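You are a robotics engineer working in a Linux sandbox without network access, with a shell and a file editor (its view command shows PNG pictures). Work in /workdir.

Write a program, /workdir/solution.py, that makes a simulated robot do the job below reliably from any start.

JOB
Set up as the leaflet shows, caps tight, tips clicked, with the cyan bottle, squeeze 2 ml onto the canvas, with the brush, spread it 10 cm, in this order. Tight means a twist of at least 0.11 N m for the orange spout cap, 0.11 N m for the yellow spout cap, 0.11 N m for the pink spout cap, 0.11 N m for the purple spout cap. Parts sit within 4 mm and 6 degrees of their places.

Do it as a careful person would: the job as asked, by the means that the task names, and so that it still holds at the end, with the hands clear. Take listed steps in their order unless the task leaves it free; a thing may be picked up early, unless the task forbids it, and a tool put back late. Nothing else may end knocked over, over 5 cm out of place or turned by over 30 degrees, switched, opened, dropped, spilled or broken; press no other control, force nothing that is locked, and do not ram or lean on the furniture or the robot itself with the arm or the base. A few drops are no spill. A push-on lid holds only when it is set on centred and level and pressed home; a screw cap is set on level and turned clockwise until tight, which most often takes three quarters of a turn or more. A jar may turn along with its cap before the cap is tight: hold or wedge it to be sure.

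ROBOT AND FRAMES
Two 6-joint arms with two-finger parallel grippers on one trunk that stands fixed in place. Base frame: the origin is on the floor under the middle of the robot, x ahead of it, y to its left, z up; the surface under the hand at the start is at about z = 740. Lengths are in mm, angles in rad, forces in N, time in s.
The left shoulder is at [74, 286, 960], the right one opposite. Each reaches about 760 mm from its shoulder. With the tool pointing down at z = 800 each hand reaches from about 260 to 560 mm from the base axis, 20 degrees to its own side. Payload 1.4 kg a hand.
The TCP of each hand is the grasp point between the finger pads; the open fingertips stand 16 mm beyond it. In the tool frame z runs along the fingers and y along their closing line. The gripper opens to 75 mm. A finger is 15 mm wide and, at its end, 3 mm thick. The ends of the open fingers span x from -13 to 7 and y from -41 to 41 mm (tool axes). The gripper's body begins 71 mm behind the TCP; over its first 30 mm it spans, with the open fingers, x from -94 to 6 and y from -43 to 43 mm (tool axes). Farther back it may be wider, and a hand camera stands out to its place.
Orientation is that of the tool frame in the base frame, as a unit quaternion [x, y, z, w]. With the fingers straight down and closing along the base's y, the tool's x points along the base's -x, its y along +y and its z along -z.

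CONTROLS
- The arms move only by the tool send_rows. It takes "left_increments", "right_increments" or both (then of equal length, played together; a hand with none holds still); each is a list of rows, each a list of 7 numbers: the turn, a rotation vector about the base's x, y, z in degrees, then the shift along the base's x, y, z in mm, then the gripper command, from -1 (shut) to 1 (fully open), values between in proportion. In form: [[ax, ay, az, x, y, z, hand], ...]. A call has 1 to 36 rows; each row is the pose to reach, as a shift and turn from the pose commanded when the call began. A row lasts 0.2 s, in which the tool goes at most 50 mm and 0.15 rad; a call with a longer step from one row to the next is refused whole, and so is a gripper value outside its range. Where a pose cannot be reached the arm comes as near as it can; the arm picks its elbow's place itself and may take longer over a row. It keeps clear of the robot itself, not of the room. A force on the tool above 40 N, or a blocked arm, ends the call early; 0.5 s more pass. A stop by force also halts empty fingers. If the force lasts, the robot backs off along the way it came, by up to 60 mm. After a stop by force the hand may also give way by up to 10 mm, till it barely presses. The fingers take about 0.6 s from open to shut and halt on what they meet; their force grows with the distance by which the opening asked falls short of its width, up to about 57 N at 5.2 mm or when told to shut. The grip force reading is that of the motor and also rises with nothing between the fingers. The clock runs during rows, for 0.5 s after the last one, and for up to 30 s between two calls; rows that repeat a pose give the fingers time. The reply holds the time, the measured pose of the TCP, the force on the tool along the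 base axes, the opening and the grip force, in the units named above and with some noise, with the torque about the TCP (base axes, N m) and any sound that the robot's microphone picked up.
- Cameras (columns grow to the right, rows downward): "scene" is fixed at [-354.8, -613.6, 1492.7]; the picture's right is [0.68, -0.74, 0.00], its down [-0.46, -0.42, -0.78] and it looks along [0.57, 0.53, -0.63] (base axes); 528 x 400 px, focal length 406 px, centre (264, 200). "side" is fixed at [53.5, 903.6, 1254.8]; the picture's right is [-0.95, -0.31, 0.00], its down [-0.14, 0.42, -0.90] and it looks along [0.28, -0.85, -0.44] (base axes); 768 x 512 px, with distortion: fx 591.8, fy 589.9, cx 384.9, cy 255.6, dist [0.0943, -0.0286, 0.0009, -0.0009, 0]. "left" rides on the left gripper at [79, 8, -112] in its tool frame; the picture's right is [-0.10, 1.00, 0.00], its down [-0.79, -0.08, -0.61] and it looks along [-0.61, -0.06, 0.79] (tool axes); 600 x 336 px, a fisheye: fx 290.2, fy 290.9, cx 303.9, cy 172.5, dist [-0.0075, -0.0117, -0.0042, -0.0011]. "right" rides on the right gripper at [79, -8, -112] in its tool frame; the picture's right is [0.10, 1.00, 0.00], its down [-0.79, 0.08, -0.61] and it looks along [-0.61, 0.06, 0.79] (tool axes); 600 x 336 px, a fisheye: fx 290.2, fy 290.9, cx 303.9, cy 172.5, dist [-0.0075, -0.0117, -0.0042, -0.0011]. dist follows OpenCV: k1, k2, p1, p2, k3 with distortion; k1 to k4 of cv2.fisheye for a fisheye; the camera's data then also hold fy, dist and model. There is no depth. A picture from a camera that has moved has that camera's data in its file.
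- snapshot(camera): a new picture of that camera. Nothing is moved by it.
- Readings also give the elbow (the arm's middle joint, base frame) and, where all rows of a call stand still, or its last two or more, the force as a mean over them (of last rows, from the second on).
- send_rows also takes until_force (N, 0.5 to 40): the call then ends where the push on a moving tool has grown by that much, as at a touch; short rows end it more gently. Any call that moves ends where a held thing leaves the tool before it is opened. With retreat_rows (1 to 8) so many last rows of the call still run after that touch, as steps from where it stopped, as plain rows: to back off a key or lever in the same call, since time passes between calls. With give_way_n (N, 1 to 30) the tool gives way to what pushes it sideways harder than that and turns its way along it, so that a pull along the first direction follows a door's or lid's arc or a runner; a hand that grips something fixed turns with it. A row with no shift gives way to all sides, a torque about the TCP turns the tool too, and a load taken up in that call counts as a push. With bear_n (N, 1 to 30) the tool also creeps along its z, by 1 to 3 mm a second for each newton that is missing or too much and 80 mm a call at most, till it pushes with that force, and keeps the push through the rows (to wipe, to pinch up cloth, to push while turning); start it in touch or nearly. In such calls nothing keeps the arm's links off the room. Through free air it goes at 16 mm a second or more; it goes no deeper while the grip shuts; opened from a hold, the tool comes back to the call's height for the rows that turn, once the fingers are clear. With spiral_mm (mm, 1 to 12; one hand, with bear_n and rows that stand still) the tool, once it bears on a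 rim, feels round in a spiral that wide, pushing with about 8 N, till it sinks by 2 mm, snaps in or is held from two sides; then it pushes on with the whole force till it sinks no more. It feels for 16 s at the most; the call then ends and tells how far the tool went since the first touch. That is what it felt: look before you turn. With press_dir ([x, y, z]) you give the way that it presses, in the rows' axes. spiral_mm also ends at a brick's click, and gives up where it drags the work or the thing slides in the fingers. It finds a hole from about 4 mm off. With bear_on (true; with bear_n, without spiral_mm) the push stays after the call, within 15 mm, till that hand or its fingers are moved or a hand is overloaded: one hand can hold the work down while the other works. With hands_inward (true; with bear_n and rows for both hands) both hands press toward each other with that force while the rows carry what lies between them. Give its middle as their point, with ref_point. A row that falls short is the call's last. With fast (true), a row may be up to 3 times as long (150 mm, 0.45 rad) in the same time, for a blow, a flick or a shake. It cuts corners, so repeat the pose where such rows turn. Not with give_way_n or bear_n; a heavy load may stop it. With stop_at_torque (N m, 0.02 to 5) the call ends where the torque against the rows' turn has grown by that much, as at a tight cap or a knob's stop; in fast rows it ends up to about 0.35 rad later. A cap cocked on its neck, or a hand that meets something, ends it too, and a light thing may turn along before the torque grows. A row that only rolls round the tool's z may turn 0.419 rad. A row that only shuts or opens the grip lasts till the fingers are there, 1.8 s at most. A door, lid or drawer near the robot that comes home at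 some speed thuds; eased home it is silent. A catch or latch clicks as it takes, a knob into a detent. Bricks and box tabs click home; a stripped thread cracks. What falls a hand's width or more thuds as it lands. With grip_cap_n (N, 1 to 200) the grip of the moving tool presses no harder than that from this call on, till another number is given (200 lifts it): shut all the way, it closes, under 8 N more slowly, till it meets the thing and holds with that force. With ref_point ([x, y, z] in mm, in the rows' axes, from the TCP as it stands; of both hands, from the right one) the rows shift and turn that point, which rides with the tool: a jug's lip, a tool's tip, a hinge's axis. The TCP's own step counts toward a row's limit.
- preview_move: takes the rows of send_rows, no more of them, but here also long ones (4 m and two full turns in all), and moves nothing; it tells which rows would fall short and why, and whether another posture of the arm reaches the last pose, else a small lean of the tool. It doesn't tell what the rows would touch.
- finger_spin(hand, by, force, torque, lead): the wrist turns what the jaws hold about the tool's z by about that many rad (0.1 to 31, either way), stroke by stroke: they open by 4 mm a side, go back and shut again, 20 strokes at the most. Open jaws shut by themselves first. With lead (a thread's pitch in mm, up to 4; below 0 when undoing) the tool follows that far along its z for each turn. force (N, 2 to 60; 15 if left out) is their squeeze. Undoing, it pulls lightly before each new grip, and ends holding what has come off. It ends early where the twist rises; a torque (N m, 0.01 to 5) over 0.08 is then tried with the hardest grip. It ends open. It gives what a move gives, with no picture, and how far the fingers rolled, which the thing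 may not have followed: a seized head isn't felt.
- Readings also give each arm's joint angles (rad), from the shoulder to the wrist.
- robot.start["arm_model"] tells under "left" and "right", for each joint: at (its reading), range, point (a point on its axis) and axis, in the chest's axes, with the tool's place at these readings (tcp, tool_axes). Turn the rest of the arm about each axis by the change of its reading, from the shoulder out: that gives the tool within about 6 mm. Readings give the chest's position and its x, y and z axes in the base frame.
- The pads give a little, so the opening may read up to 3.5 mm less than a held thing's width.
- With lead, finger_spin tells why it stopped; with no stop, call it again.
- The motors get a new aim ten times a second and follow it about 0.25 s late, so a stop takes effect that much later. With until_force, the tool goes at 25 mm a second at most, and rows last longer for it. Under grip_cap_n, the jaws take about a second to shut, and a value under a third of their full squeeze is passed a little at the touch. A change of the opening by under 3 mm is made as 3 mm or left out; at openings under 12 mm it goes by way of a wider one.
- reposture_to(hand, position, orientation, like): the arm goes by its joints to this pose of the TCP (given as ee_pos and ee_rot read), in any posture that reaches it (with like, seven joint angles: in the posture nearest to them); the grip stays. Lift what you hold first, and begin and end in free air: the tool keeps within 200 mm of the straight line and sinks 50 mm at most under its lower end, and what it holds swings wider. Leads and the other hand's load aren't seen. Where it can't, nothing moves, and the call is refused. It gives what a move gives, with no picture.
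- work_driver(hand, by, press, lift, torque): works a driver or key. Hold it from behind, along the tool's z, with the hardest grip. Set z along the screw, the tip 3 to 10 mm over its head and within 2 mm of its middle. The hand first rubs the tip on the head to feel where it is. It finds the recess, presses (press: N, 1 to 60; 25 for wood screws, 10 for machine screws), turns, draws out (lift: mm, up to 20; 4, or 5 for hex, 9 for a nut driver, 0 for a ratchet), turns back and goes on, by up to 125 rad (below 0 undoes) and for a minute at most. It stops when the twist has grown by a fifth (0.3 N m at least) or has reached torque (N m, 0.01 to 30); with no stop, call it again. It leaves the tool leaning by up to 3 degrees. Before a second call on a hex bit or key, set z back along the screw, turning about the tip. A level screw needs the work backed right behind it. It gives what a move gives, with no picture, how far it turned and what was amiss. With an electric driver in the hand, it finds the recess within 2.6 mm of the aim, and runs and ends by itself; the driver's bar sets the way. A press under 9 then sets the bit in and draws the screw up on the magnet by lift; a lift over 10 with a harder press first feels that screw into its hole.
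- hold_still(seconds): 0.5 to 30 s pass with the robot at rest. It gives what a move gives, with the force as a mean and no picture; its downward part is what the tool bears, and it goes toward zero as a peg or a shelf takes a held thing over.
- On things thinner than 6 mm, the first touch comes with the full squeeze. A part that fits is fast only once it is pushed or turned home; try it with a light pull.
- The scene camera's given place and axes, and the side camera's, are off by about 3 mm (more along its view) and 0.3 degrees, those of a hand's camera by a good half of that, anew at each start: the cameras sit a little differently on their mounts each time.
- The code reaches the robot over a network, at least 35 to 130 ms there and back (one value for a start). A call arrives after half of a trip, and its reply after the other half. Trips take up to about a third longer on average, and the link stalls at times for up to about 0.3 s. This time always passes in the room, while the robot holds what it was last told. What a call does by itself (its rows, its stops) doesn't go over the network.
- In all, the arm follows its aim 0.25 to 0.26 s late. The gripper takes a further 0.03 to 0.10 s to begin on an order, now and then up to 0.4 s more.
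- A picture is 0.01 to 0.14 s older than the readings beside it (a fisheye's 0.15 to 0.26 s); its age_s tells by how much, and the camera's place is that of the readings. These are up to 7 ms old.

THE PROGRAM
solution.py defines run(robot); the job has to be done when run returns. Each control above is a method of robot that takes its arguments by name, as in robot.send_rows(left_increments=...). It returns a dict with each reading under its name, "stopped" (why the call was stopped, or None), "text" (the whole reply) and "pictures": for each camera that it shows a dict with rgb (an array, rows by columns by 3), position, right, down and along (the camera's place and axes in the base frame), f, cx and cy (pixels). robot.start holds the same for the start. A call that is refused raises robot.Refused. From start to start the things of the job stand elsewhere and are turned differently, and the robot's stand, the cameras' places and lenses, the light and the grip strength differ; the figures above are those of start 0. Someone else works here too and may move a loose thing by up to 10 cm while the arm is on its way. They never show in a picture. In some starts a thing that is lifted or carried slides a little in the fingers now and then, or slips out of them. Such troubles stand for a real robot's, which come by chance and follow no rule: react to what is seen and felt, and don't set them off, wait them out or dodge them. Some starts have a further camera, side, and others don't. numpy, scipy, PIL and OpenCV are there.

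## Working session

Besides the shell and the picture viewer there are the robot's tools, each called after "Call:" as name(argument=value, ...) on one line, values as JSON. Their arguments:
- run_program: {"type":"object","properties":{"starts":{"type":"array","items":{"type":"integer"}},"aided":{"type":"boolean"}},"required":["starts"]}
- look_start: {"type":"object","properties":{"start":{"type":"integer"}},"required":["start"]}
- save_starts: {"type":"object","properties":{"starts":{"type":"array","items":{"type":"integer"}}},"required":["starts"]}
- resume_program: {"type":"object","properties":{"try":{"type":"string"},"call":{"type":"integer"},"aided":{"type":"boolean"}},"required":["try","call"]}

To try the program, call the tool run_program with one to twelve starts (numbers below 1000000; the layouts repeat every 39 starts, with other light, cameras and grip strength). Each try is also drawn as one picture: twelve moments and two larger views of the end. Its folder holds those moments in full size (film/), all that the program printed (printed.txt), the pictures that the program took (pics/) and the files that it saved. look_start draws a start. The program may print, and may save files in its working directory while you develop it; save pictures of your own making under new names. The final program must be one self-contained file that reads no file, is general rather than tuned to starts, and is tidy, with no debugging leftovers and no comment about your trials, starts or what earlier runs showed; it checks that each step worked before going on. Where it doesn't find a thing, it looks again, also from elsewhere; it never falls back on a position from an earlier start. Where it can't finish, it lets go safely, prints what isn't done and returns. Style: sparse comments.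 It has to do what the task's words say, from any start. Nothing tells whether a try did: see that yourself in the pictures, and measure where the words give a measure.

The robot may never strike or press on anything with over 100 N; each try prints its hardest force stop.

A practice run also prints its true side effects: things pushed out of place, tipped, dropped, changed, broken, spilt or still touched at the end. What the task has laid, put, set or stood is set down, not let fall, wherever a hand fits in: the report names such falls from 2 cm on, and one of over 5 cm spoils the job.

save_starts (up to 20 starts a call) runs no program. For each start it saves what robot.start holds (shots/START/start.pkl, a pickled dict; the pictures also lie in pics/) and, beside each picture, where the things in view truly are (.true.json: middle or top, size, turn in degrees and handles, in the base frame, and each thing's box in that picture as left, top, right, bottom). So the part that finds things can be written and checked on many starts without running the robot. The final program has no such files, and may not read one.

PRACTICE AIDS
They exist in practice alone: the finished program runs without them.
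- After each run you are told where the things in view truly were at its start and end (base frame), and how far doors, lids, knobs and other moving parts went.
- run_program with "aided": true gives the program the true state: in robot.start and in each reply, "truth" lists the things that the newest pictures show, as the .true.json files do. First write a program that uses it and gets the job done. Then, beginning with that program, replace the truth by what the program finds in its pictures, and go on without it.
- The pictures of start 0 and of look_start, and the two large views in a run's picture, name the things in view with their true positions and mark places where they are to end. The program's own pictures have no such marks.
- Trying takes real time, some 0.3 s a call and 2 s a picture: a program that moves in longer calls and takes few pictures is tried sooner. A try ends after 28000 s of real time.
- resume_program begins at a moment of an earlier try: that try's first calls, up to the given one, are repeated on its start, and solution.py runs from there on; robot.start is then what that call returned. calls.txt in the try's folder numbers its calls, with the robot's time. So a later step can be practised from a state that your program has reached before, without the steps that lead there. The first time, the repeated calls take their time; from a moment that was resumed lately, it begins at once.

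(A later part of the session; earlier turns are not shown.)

```bash
cd /workdir/w; ls; wc -l src/*; cat build.py; cat y5.py
```

```text
a.png
b.png
ba.py
ba_P.npy
build.py
c.png
colors.py
crop.py
d.png
db.pkl
dev.py
devhooks.py
dump.py
dumpall.py
dumpl.py
dumpv.py
e.png
e1.py
e2.py
e3.py
e4.py
e5.py
ed.py
errfit.py
errs.py
exp1.py
exp2.py
exp3.py
fit1.pkl
full.py
geo.py
kin.py
lag.pkl
lay.py
lg.sh
lib0.py
log.txt
mkdb.py
mock.py
mont.py
slides.py
src
src_old1
src_old2
src_old3
src_old4
src_old5
src_old6
src_old7
src_old8
startviews.pkl
t1.py
t10.py
t11.py
t12.py
t13.py
t14.py
t15.py
t16.py
t17.py
t18.py
t19.py
t2.py
t20.py
t21.py
t22.py
t23.py
t24.py
t25.py
t26.py
t27.py
t28.py
t29.py
t3.py
t30.py
t31.py
t32.py
t33.py
t34.py
t4.py
t40.py
t41.py
t42.py
t43.py
t5.py
t50.py
t51.py
t52.py
t53.py
t54.py
t55.py
t56.py
t57.py
t58.py
t59.py
t6.py
t60.py
t61.py
t62.py
t63.py
t64.py
t65.py
t66.py
t67.py
t7.py
t70.py
t71.py
t72.py
t73.py
t74.py
t75.py
t76.py
t77.py
t78.py
t8.py
t80.py
t81.py
t82.py
t83.py
t84.py
t85.py
t86.py
t9.py
tr.py
trayfit.py
truth.py
v005.pkl
x1.py
x2.py
x3.py
x4.py
x5.py
x6.py
x7.py
xc.py
y1.py
y2.py
y3.py
y4.py
y5.py
y6.py
y7.py
y8.py
y9.py
   257 src/a_base.py
   256 src/b_view.py
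   358 src/c_things.py
   184 src/d_arm.py
   431 src/e_world.py
   407 src/f_hands.py
   247 src/g_job.py
   187 src/h_paint.py
  2327 total
import sys,glob,re
src=''.join(open(f).read() for f in sorted(glob.glob('/workdir/w/src/*.py')))
if len(sys.argv)>1 and sys.argv[1]=='final':
    src=''.join(l for l in src.splitlines(True) if not l.rstrip().endswith('# dev'))
else:
    src+=open('/workdir/w/devhooks.py').read()+''.join('\n\n'+open(f).read() for f in sys.argv[1:])
compile(src,'solution.py','exec')
open('/workdir/solution.py','w').write(src); print(len(src.splitlines()),'lines')
def dose_test(w, arm):
    cyan = w.cyan
    spots = grid((-28, 22), (-90, -30, 30, 90), [17.6])
    wanted = [(50, 0.0), (30, 0.0), (15, 0.0), (30, 0.75), (50, 0.6), (0, 0.0), (40, 0.0), (60, 0.0)]
    free = list(range(len(spots)))
    for dip, closing in wanted:
        best = (np.inf,)
        for i in free:
            place = apply(w.canvas.pose, spots[i])[0]
            azimuth, spin = grid(np.arange(0, 360, 15), np.arange(0, 360, 10)).T * DEG
            poses = shift(*place + (0, 0, 32 + 0.5 * max(30 - dip, 0))) @ turn("z", azimuth) @ turn("y", np.pi / 2 + dip * DEG) @ turn("z", spin) @ NOZZLE
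            tools = poses @ inverse(cyan.local)
            cost = w.rate_way(arm, np.array([tools, poses @ DRAWN_BACK @ inverse(cyan.local)]), 45, (cyan,), True) + 200 * (np.abs(tools[:, 2, 1]) - closing) ** 2
            if cost.min() < best[0]: best = cost.min(), i, poses[cost.argmin()]
        if best[0] > 25:
            DEV.note("DOSETEST none", dip, closing, best[0]); continue
        _, i, pose = best; free.remove(i); place = apply(w.canvas.pose, spots[i])[0]
        try:
            w.travel(arm, arm.motors(pose @ inverse(cyan.local)))
            w.watch(arm, place, (w.canvas,), False, 22.0)
            for _ in range(2):
                arm.glide(pose @ inverse(cyan.local)); w.pulse(arm, 12.0); arm.glide(pose @ DRAWN_BACK @ inverse(cyan.local))
                cells = paint_patch(w.look(w.other(arm)), w.canvas.pose @ shift(*spots[i][:2], 17.6), (28, 29), np.zeros(3), [cyan, arm.fingers()])
                DEV.note("DOSETEST dip", dip, "closing", (pose @ inverse(cyan.local))[2, 1], "volume", volume_of(cells), cells.mean(0) if len(cells) else "", "az", np.arctan2(pose[1, 2], pose[0, 2]) / DEG)
        except Failed as e:
            DEV.note("TROUBLE", e)
    w.put_away(arm)
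    raise StopIteration


DEV.dose_test = lambda *a: None


def run(robot):
    w = Painter(Counting(robot)); w.survey(); DEV.save(w, "survey")
    if start_number() in DOSERS: DEV.dose_test = dose_test
    for name, *step in w.steps():
        DEV.note("STEP", name)
        if start_number() in DOSERS and name == "spreading it": continue
        try:
            w.insist(*step)
        except Failed as e:
            DEV.note("GAVE UP", name, e); print("GAVE UP", name, e)
            if any(a.held for a in w.arms): break
        except StopIteration:
            pass
        except Exception:
            import traceback; DEV.note("CRASH", traceback.format_exc()); print("CRASH", name)
            try: w.recover()
            except Exception: break
        DEV.save(w, name.replace(" ", "_"))
    w.withdraw(); DEV.save(w, "end")
    print(f"volume {w.volume:.2f} reach {w.reach:.0f}")


DOSERS = ()
```

```bash
cd /workdir/w; cat src/f_hands.py
```

```text
# ---------------------------------------------------------------- picking up and setting down

TILTS = np.array([-16, -8, 0, 8, 16, 24, 31, 37, 42, 46, 50, 55, 60, 66, 72]) * DEG
RISE = 32.0
CANT = 5 * DEG


def holds_of(thing):
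    """Tool poses in a thing's frame, one for each tilt that suits it."""
    steep = TILTS[TILTS > 40 * DEG]
    tilts = {"squeeze bottle": steep[1:], "brush": TILTS[:-3]}.get(thing.kind, TILTS) if thing.upright else np.r_[-steep, steep]
    height = thing.grip.height + 5.5 * (np.abs(np.sin(tilts)) + np.cos(tilts))
    holds = hand_pose(np.outer(height, (0, 0, 1)), 0.0, tilts) @ shift(0, 0, -11)
    return shift(-8) @ np.vstack([holds, turn("z", np.pi) @ holds]) if thing.kind == "brush" else holds


def spins_of(thing):
    return turn("z", np.arange(thing.fold) * 2 * np.pi / thing.fold)


def clear_of(thing, tool, share=1.0):
    """Where the open hand comes from and goes back to: above the thing, or behind it if it is taken from the side."""
    if thing.kind in ("squeeze bottle", "canvas"):
        return tool @ shift(0, 0, -48 * share)
    return shift(0, 0, RISE * share) @ tool


def canted(angle):
    """Tips a riser onto its front left foot, or with a negative angle onto the right one."""
    angle = np.asarray(angle, float)[..., None]
    corner = np.where(angle < 0, (22.3, -22.3, 0), (22.3, 22.3, 0))
    return swung(np.eye(4), corner, np.cross((0, 0, 1), corner) * np.abs(angle) / norm(corner)[..., None])


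class Site:
    """Where a thing is to go: a pose on a carrier, entered from above by some depth. If keyed, its heading counts."""

    def __init__(self, carrier, local, depth=0.0, keyed=False):
        self.carrier, self.local, self.depth, self.keyed = carrier, local, depth, keyed

    @property
    def pose(self):
        return self.local if self.carrier is None else self.carrier.pose @ self.local


class Hands(World):
    """Takes things from place to place."""

    # Planning

    def rate_way(self, arm, tools, gap, without, load=False):
        """The cost of going through tool poses; their first axis runs along the way."""
        q = arm.motors(tools)
        room = joint_room(q).min(0)
        good, cost = room > 0.0, np.full(room.shape, np.inf)
        if good.any():
            clearance = self.clearance(arm, q[:, good].reshape(-1, 6), gap, without, load, False)
            cost[good] = (crowding(clearance.reshape(len(q), -1).min(0) - 1) + (0.12 / (room[good] + 0.02)) ** 2
                          + 0.25 * (q[0, good, 4:] ** 2).sum(-1))
        return cost

    def rate(self, arm, thing, site, holds):
        """The cost of working on a thing at a site, for each hold and each spin of the thing."""
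        poses = site.pose @ spins_of(thing)
        tools = poses @ holds[:, None]
        way = [tools, clear_of(thing, tools, 0.7), shift(0, 0, RISE + site.depth) @ tools]
        if thing.kind == "riser" and site.depth:
            way.append(shift(0, 0, 12) @ poses @ canted(CANT) @ holds[:, None])
        return self.rate_way(arm, np.array(way), thing.grip.width + 14, (thing,)) + (np.pi - lean(tools)) ** 2

    def spots(self, thing, count):
        """Free places on the table that both arms can reach."""
        places = apply(self.tray.pose, grid(np.arange(-150, 130, 30), np.arange(-390, 391, 30), [TABLE]))
        free = np.min([other.distance(places + (0, 0, height)) for other in self.solids(thing) + self.room for height in (8, 50)], 0)
        reach = np.max([norm(places[:, :2] - foot[:2, 3]) for foot in FEET.values()], 0)
        cost = crowding((free - 28) / 3) + (reach / 480) ** 6
        chosen = []
        while len(chosen) < count and np.isfinite(cost.min()):
            chosen.append(places[cost.argmin()])
            cost[norm(places - chosen[-1]) < 55] = np.inf
        return chosen

    def leg(self, thing, start, end):
        """The best way for one arm to take a thing from site to site: (cost, arm, hold)."""
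        holds, best = holds_of(thing), (np.inf, None, None)
        for arm in self.arms:
            there = self.rate(arm, thing, end, holds)
            if there.min() < best[0]:
                cost = self.rate(arm, thing, start, holds) + np.minimum(there, there.min(1)[:, None] + 15 * end.keyed)
                tilt, spin = np.unravel_index(cost.argmin(), cost.shape)
                if cost.min() < best[0]:
                    best = cost.min(), arm, spins_of(thing)[spin] @ holds[tilt]
        return best

    def plan(self, thing, site):
        """The next move of a thing toward its site, straight or by way of a stop: (cost, arm, hold, site)."""
        start = Site(None, thing.pose)
        best = *self.leg(thing, start, site), site
        for place in self.spots(thing, 5) if best[0] > 10 else ():
            for angle in (0, 30, 60) if thing.fold == 4 else (0,):
                stop = Site(None, shift(*place) @ turn("z", angle * DEG))
                cost, arm, hold = self.leg(thing, start, stop)
                if cost + 6 < best[0]:
                    cost += 6 + self.leg(thing, stop, site)[0]
                    best = (cost, arm, hold, stop) if cost < best[0] else best
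        DEV.note("plan", thing.name, best[0], best[1] and best[1].side, "direct" if best[3] is site else best[3].pose[:2, 3], best[1] and 180 - lean(best[2]) / DEG)  # dev
        return best

    # Measuring

    def in_hand(self, arm, slide, swing):
        """The doubt of a held thing, which can slide and swing between the pads."""
        axes = np.kron(np.eye(2), arm.pose[:3, :3]) @ lever(arm.held.local[:3, 3] - (0, 0, 11))
        return axes @ spread((slide, 0.7, slide), (0.3, swing, 0.3)) @ axes.T

    def stack(self, thing):
        """The doubts of a thing in the rack and of those under it, the lowest first."""
        if thing is None or thing is self.tray:
            return {}
        own = spread((1.2, 1.2, 0.3), (0.1, 0.1, 0.01)) if thing.carrier is self.tray else spread(0.2, (0.2, 0.2, 0.01))
        return {**self.stack(thing.carrier), thing: own}

    def views_of(self, arm, watched):
        return self.look_both(arm) if watched else [self.look(arm)]

    def slid(self, arm, views):
        """The held thing's pose if the views plainly show that it has slid down between the pads, else None."""
        thing, others, across = arm.held, self.standing(), arm.pose[:3, 1]
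        down, drops = across * across[2] - (0, 0, 1), np.arange(-2, 16.0)
        poses = shift(*np.outer(down / norm(down), drops)) @ thing.pose
        own = copy.copy(views[-1])
        own.pose = arm.pose @ self.calibration.mount(arm.side)
        total, count = np.sum([[contrast(view, outline(view, thing, pose, others), pose, 2.5) for pose in poses]
                               for view in views[:-1] + [own]], 0).T
        scores = total / (count + 3)
        DEV.note("  slid?", thing.name, drops[scores.argmax()], scores.max(), scores.max() - scores[drops <= 2].max(), "SLID" * int(scores.max() > max(0.4, scores[drops <= 2].max() + 0.08)))  # dev
        return poses[scores.argmax()] if scores.max() > max(0.4, scores[drops <= 2].max() + 0.08) else None

    def measure(self, arm, carrier, watched, slide=1.2, swing=0.5):
        """Measures how the held thing lies in the hand, which is about as it was taken unless it has slid."""
        thing, views = arm.held, self.views_of(arm, watched)
        thing.local = arm.grasp
        pose = self.slid(arm, views)
        if pose is not None:
            thing.put(pose, arm)
            slide, swing = max(slide, 2.5), max(swing, 1.5)
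        self.gauge({**self.stack(carrier), thing: self.in_hand(arm, slide, swing)}, views)
        if slide > 2:
            arm.grasp = thing.local
        DEV.note("measured", thing.name, likeness(thing, thing.pose, views, self.standing()), thing.pose[:3, 3], "lean", lean(thing.pose) / DEG, DEV.true(thing))  # dev

    # Acting

    def pick(self, arm, thing, hold):
        width, _, squeeze, weight = thing.grip
        if thing.kind == "riser":
            spin = turn("z", np.arctan2(-hold[0, 1], hold[1, 1]))
            thing.local, hold = thing.local @ spin, inverse(spin) @ hold
        planned = thing.pose
        self.travel(arm, arm.motors(clear_of(thing, planned @ hold)), width + 14)
        view = self.look(arm)
        there = self.refit(thing, view, max(1.5, np.sqrt(thing.doubt[:2, :2].trace())))
        if there is False:
            there = self.refit(thing, view, 8.0, wide=True)
        DEV.draw(self, view, "pick", [thing])  # dev
        thing.lost = there is False
        step = difference(thing.pose, planned)
        self.review(view)
        if there is False or norm(step[:3]) > 10 or abs(step[5]) > 12 * DEG:
            raise Failed(f"the {thing.name} has been moved")
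        tool = thing.pose @ hold
        thing.home = thing.pose if thing.home is None else thing.home
        arm.settle(clear_of(thing, tool, 0.19))
        arm.wiggle(arm.motors(clear_of(thing, tool, np.array([0.12, 0.05, 0, 0, 0, 0]))), np.linspace(1.6, 0.5, 6))
        for _ in range(3):
            DEV.note("at grasp", difference(tool, arm.pose)[:3], DEV.true(thing), thing.pose[:3, 3])  # dev
            if not 2 < norm(difference(tool, arm.pose)[:3] * (1, 1, 0.6)) < 9:
                break
            arm.settle(tool)
        if norm(difference(tool, arm.pose)[:3]) < 8:
            arm.grip(0, LIGHT if thing is self.cyan and not thing.upright else squeeze)
        if abs(arm.gap - width + 1) > 4:
            arm.grip(width + 14)
            arm.glide(clear_of(thing, arm.target))
            thing.lost = True
            raise Failed(f"the fingers missed the {thing.name}")
        offset = (inverse(tool) @ arm.pose)[:3, 3]
        arm.take(thing, hold, shift(offset[0], 0, offset[2]))
        arm.glide(shift(0, 0, RISE) @ arm.target, force=(0, 0, weight))

    def bring(self, arm, site):
        """Carries the held thing above its site; gives the tool's pose as a function of the thing's place there."""
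        thing = arm.held
        as_held, as_planned = self.rate(arm, thing, site, np.array([inverse(thing.local), arm.hold]))
        cost = np.minimum(as_held, as_planned + 30) + 15 * site.keyed * (np.arange(thing.fold) > 0)
        if np.isinf(cost.min()):
            raise Failed(f"the {thing.name} cannot be brought to its place")
        spin = spins_of(thing)[cost.argmin()]

        def tool(height, x=0.0, y=0.0, cant=0.0):
            return site.pose @ spin @ shift(x, y, height) @ canted(cant) @ inverse(thing.local)

        self.travel(arm, arm.motors(tool(site.depth + 24)))
        return tool

    def line_up(self, arm, site, watched, pose, tolerance):
        """Settles at a pose, which is a function of what has been measured, till the cameras agree."""
        for _ in range(4):
            arm.settle(pose())
            self.measure(arm, site.carrier, watched)
            DEV.note("lined up", difference(arm.pose, pose())[:3])  # dev
            if norm(difference(arm.pose, pose())[:2]) < tolerance:
                break

    def enter(self, arm, site, tool, watched, attempt):
        """Lowers a round thing lightly into the site, circling after a first attempt; tells whether it went in."""
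        self.line_up(arm, site, watched, lambda: tool(site.depth + 6), 1.8)
        radius = (0, 1.8, 3.0, 4.0)[attempt % 4]
        row = np.arange(22 if radius else 12)
        height = np.interp(row, (1, 9), (site.depth + 5, max(site.depth - 12, -3)))
        circle = np.interp(row, (5, 10, 16, 20), (0, 0.6, 1, 0)) * radius * np.exp(0.9j * row)
        arm.wiggle(arm.motors(tool(height, circle.real, circle.imag)), np.interp(row, (0, len(row) - 4, len(row)), (1.2, 1.3, 0.4)))
        DEV.note("entered", attempt, difference(arm.pose, tool(0))[:3])  # dev
        return difference(arm.pose, tool(0))[2] < max(site.depth - 7, site.depth / 2)

    def seat(self, arm, site, tool, watched, attempt):
        """Dips one foot of a riser into the frame, slides it into the corner, eases off each wall and rights it."""
        side = -1 if attempt % 2 and joint_room(arm.motors(tool(12, cant=-CANT))) > 0.02 else 1
        self.line_up(arm, site, watched, lambda: tool(site.depth + 5, -2.5, -2.5 * side, side * CANT), 2.5)
        keys = np.array([(0, 9, -2.5, -2.5, 1), (5, 1, -2.5, -2.5, 1), (10, 0, 3, 4.5, 1), (14, -0.5, -2.5, 4.5, 1), (17, -0.5, 2.5, 4.5, 1),
                         (21, -1, 2.5, -2, 0.8), (24, -1, 0.5, 1, 0.3), (28, -2, 0, 0, 0)])
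        row = np.arange(29)
        height, x, y, cant = (np.interp(row, keys[:, 0], column) for column in keys.T[1:])
        arm.wiggle(arm.motors(tool(height, x, y * side, cant * side * CANT)), np.interp(row, (0, 25, 29), (1.2, 1.3, 0.4)))
        DEV.note("entered", attempt, difference(arm.pose, tool(0))[:3])  # dev
        return difference(arm.pose, tool(0))[2] < site.depth / 2

    def click(self, arm, site, tool, watched, attempt):
        """Sets a push fit on and presses it home; tells whether it snapped."""
        x, y = [(0, 0), (0, 0), (-1.3, 0), (1.3, 0), (0, 1.3), (0, -1.3)][attempt % 6]
        self.line_up(arm, site, watched, lambda: tool(site.depth + 5, x, y), 1.3)
        arm.wiggle(arm.motors(tool(np.linspace(site.depth + 4, site.depth - 0.5, 8), x, y)), np.linspace(1.4, 0.5, 8))
        DEV.note("slipped on", attempt, difference(arm.pose, tool(0, x, y)) * D6)  # dev
        if norm(difference(arm.pose, tool(0, x, y))[:2]) > 2.2:
            return False
        for press in 14, 20:
            shares = np.array([0.04, 0.12, 0.25, 0.4, 0.55, 0.7, 0.85, 1, 1, 0.8, 0.6, 0.4, 0.2, 0])
            heights = np.interp(np.arange(len(shares)), (1, 7), (site.depth - 0.5, 0)) - press * shares / 8
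            arm.play(arm.motors(tool(heights, x, y)), force=np.outer(press * shares, (0, 0, -1)), rest=1)
            miss = difference(arm.pose, tool(0, x, y))
            DEV.note("pressed", press, miss * D6)  # dev
            if "snap" in arm.heard:
                return True
            if miss[2] < 3 or norm(miss[:2]) > 3.5:
                break
        self.measure(arm, site.carrier, watched)
        miss = difference(arm.held.pose, site.pose)
        return miss[2] < 2 and norm(miss[:2]) < 2.5

    def set_down(self, arm, site):
        thing = arm.held
        tool = self.bring(arm, site)
        scene = arm, site.pose[:3, 3] + (0, 0, site.depth + 18), (site.carrier,)
        watched = site.depth > 0 and self.watch(*scene)
        self.measure(arm, site.carrier, watched)
        if site.depth:
            insert = {"riser": self.seat, "tip": self.click}.get(thing.kind, self.enter)
            for attempt in range(8):
                if insert(arm, site, tool, watched, attempt):
                    break
                arm.glide(tool(site.depth + 8))
                if arm.adrift:
                    watched = self.watch(*scene, berth=80 + 10 * attempt)
                if attempt % 2:
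                    self.measure(arm, site.carrier, watched, 3.0, 3.0)
            else:
                raise Failed(f"the {thing.name} does not go into its place")
        else:
            arm.settle(tool(6))
        arm.glide(tool(-3), 5.0, force=(0, 0, -1), rest=1)
        DEV.note("down", difference(arm.pose, tool(0)) * D6)  # dev
        self.calibration.loosen_tray(0.5, 0.1)
        place = site.pose[:3, 3] if site.depth else (*thing.pose[:2, 3], site.pose[2, 3])
        arm.forget(shift(*place) @ turn("z", heading(thing.pose)), site.carrier)
        arm.grip(thing.grip.width + 12)
        arm.glide(clear_of(thing, arm.target), force=np.zeros(3))
        if site.depth:
            self.confirm(thing, site, self.views_of(arm, watched))

    def confirm(self, thing, site, views):
        """Checks that a thing sits in its site; if not, notes where it is and fails."""
        self.gauge({**self.stack(site.carrier), thing: spread((1.5, 1.5, 2.5), (1.5, 1.5, 3 if thing.fold < 5 else 0.01))}, views)
        score, count = likeness(thing, thing.pose, views, self.standing())
        miss = difference(thing.pose, site.pose)
        DEV.note("PLACED", thing.name, score, count, miss[:3], lean(thing.pose) / DEG, DEV.true(thing))  # dev
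        seated = norm(miss[:2]) < 3.5 and miss[2] < 3.2
        thing.put(shift(*thing.pose[:2, 3], site.pose[2, 3] + (0 if seated else miss[2])) @ turn("z", heading(thing.pose)), site.carrier)
        if count >= 10 and score < 0.7 * thing.convincing:
            thing.put(shift(*thing.pose[:2, 3], thing.level))
            thing.lost = True
        if thing.lost or not seated:
            raise Failed(f"the {thing.name} does not sit in its place")

    def set_aside(self, thing):
        """Takes a thing to a free spot; tells whether a hand could."""
        stops = [Site(None, shift(*place) @ turn("z", heading(thing.pose)), keyed=True) for place in self.spots(thing, 4)]
        legs = [(*self.leg(thing, Site(None, thing.pose), stop), stop) for stop in stops]
        _, arm, hold, stop = min(legs, key=lambda leg: leg[0], default=[None] * 4)
        DEV.note("set aside", thing.name, _, arm and arm.side, arm and 180 - lean(hold) / DEG)  # dev
        if arm is not None:
            self.pick(arm, thing, hold)
            self.set_down(arm, stop)
        return arm is not None

    def get_at(self, thing, site):
        """Frees a thing that no hand can take: moves a neighbour aside, or fetches a far cap by its spout."""
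        loose = [other for other in self.things if other is not thing and other.carrier is None and other.fold > 1 and not other.lost]
        for other in sorted(loose, key=lambda other: norm(other.pose[:2, 3] - thing.pose[:2, 3]))[:4]:
            place, other.local = other.local, None
            helps = np.isfinite(self.plan(thing, site)[0])
            other.local = place
            if helps and self.set_aside(other):
                return
        thing.grip = GRIPS["spout" if thing.kind == "cap" else thing.kind]
        if not self.set_aside(thing):
            raise Failed(f"the {thing.name} cannot be reached")

    def move(self, thing, site):
        thing.site = site
        for _ in range(4):
            thing.grip = GRIPS[thing.kind]
            self.locate(thing, 1.0 if thing.kind == "tip" else 2.0)
            _, arm, hold, end = self.plan(thing, site)
            if arm is None:
                self.get_at(thing, site)
                continue
            self.pick(arm, thing, hold)
            self.set_down(arm, end)
            if end is site:
                return
        raise Failed(f"the {thing.name} cannot be brought to its place")

    # Recovering

    def put_away(self, arm):
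        """Sets the held thing down where it came from, or else on a free spot."""
        thing = arm.held
        spots = [Site(None, shift(*place)) for place in self.spots(thing, 3) if thing.fold > 1]
        for site in [Site(None, thing.home, keyed=True)] + spots:
            try:
                return self.set_down(arm, site)
            except Failed:
                if arm.held is None:
                    return

    def tidy(self, thing):
        """Makes sure that a tool stands in its place, and takes it there if it has fallen."""
        for _ in range(3):
            self.locate(thing, 0.0)
            step = difference(thing.pose, thing.home)
            if thing.upright and norm(step[:3]) < 30 and (thing.fold > 1 or norm(step[3:]) < 20 * DEG):
                return
            self.move(thing, Site(None, thing.home, keyed=True))
        raise Failed(f"the {thing.name} is not in its place")

    def back_off(self, arm):
        """Takes the hand up, or else back, if it is close to anything."""
        if self.clearance(arm, arm.q[None], arm.gap)[0] < 12:
            if arm.held is None:
                arm.grip(arm.gap + 12)
            poses = nudged(arm.pose, np.c_[np.outer((0, 0.5, 1), -30 * arm.pose[:3, 2]) + (0, 0, 40), np.zeros((3, 3))])
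            reachable = poses[joint_room(arm.motors(poses)) > 0]
            if len(reachable):
                arm.glide(reachable[0], force=np.zeros(3))

    def recover(self):
        """Leaves both hands empty and clear of the things, as far as that can be done."""
        for arm in self.arms:
            with contextlib.suppress(Failed):
                self.back_off(arm)
                arm.find_aim(arm.opening)
                if arm.held is not None:
                    self.put_away(arm)

    def insist(self, step, *arguments):
        """Repeats a step that went wrong, after getting the hands free."""
        for remaining in reversed(range(5)):
            try:
                return step(*arguments)
            except Failed as trouble:
                DEV.note("TROUBLE", trouble)  # dev
                self.recover()
                if not remaining or any(arm.held for arm in self.arms):
                    raise

    def withdraw(self):
        """Lowers what a hand still holds till it touches, lets it go, and parks both hands."""
        for arm in self.arms:
            with contextlib.suppress(Failed):
                if arm.held is not None:
                    height = apply(arm.held.pose, arm.held.points)[:, 2].min() - TABLE
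                    arm.glide(shift(0, 0, -height - 5) @ arm.target, 5.0, until_force=8)
                    arm.forget(arm.held.pose)
                    self.back_off(arm)
                self.travel(arm, PARKED[arm.side])
```

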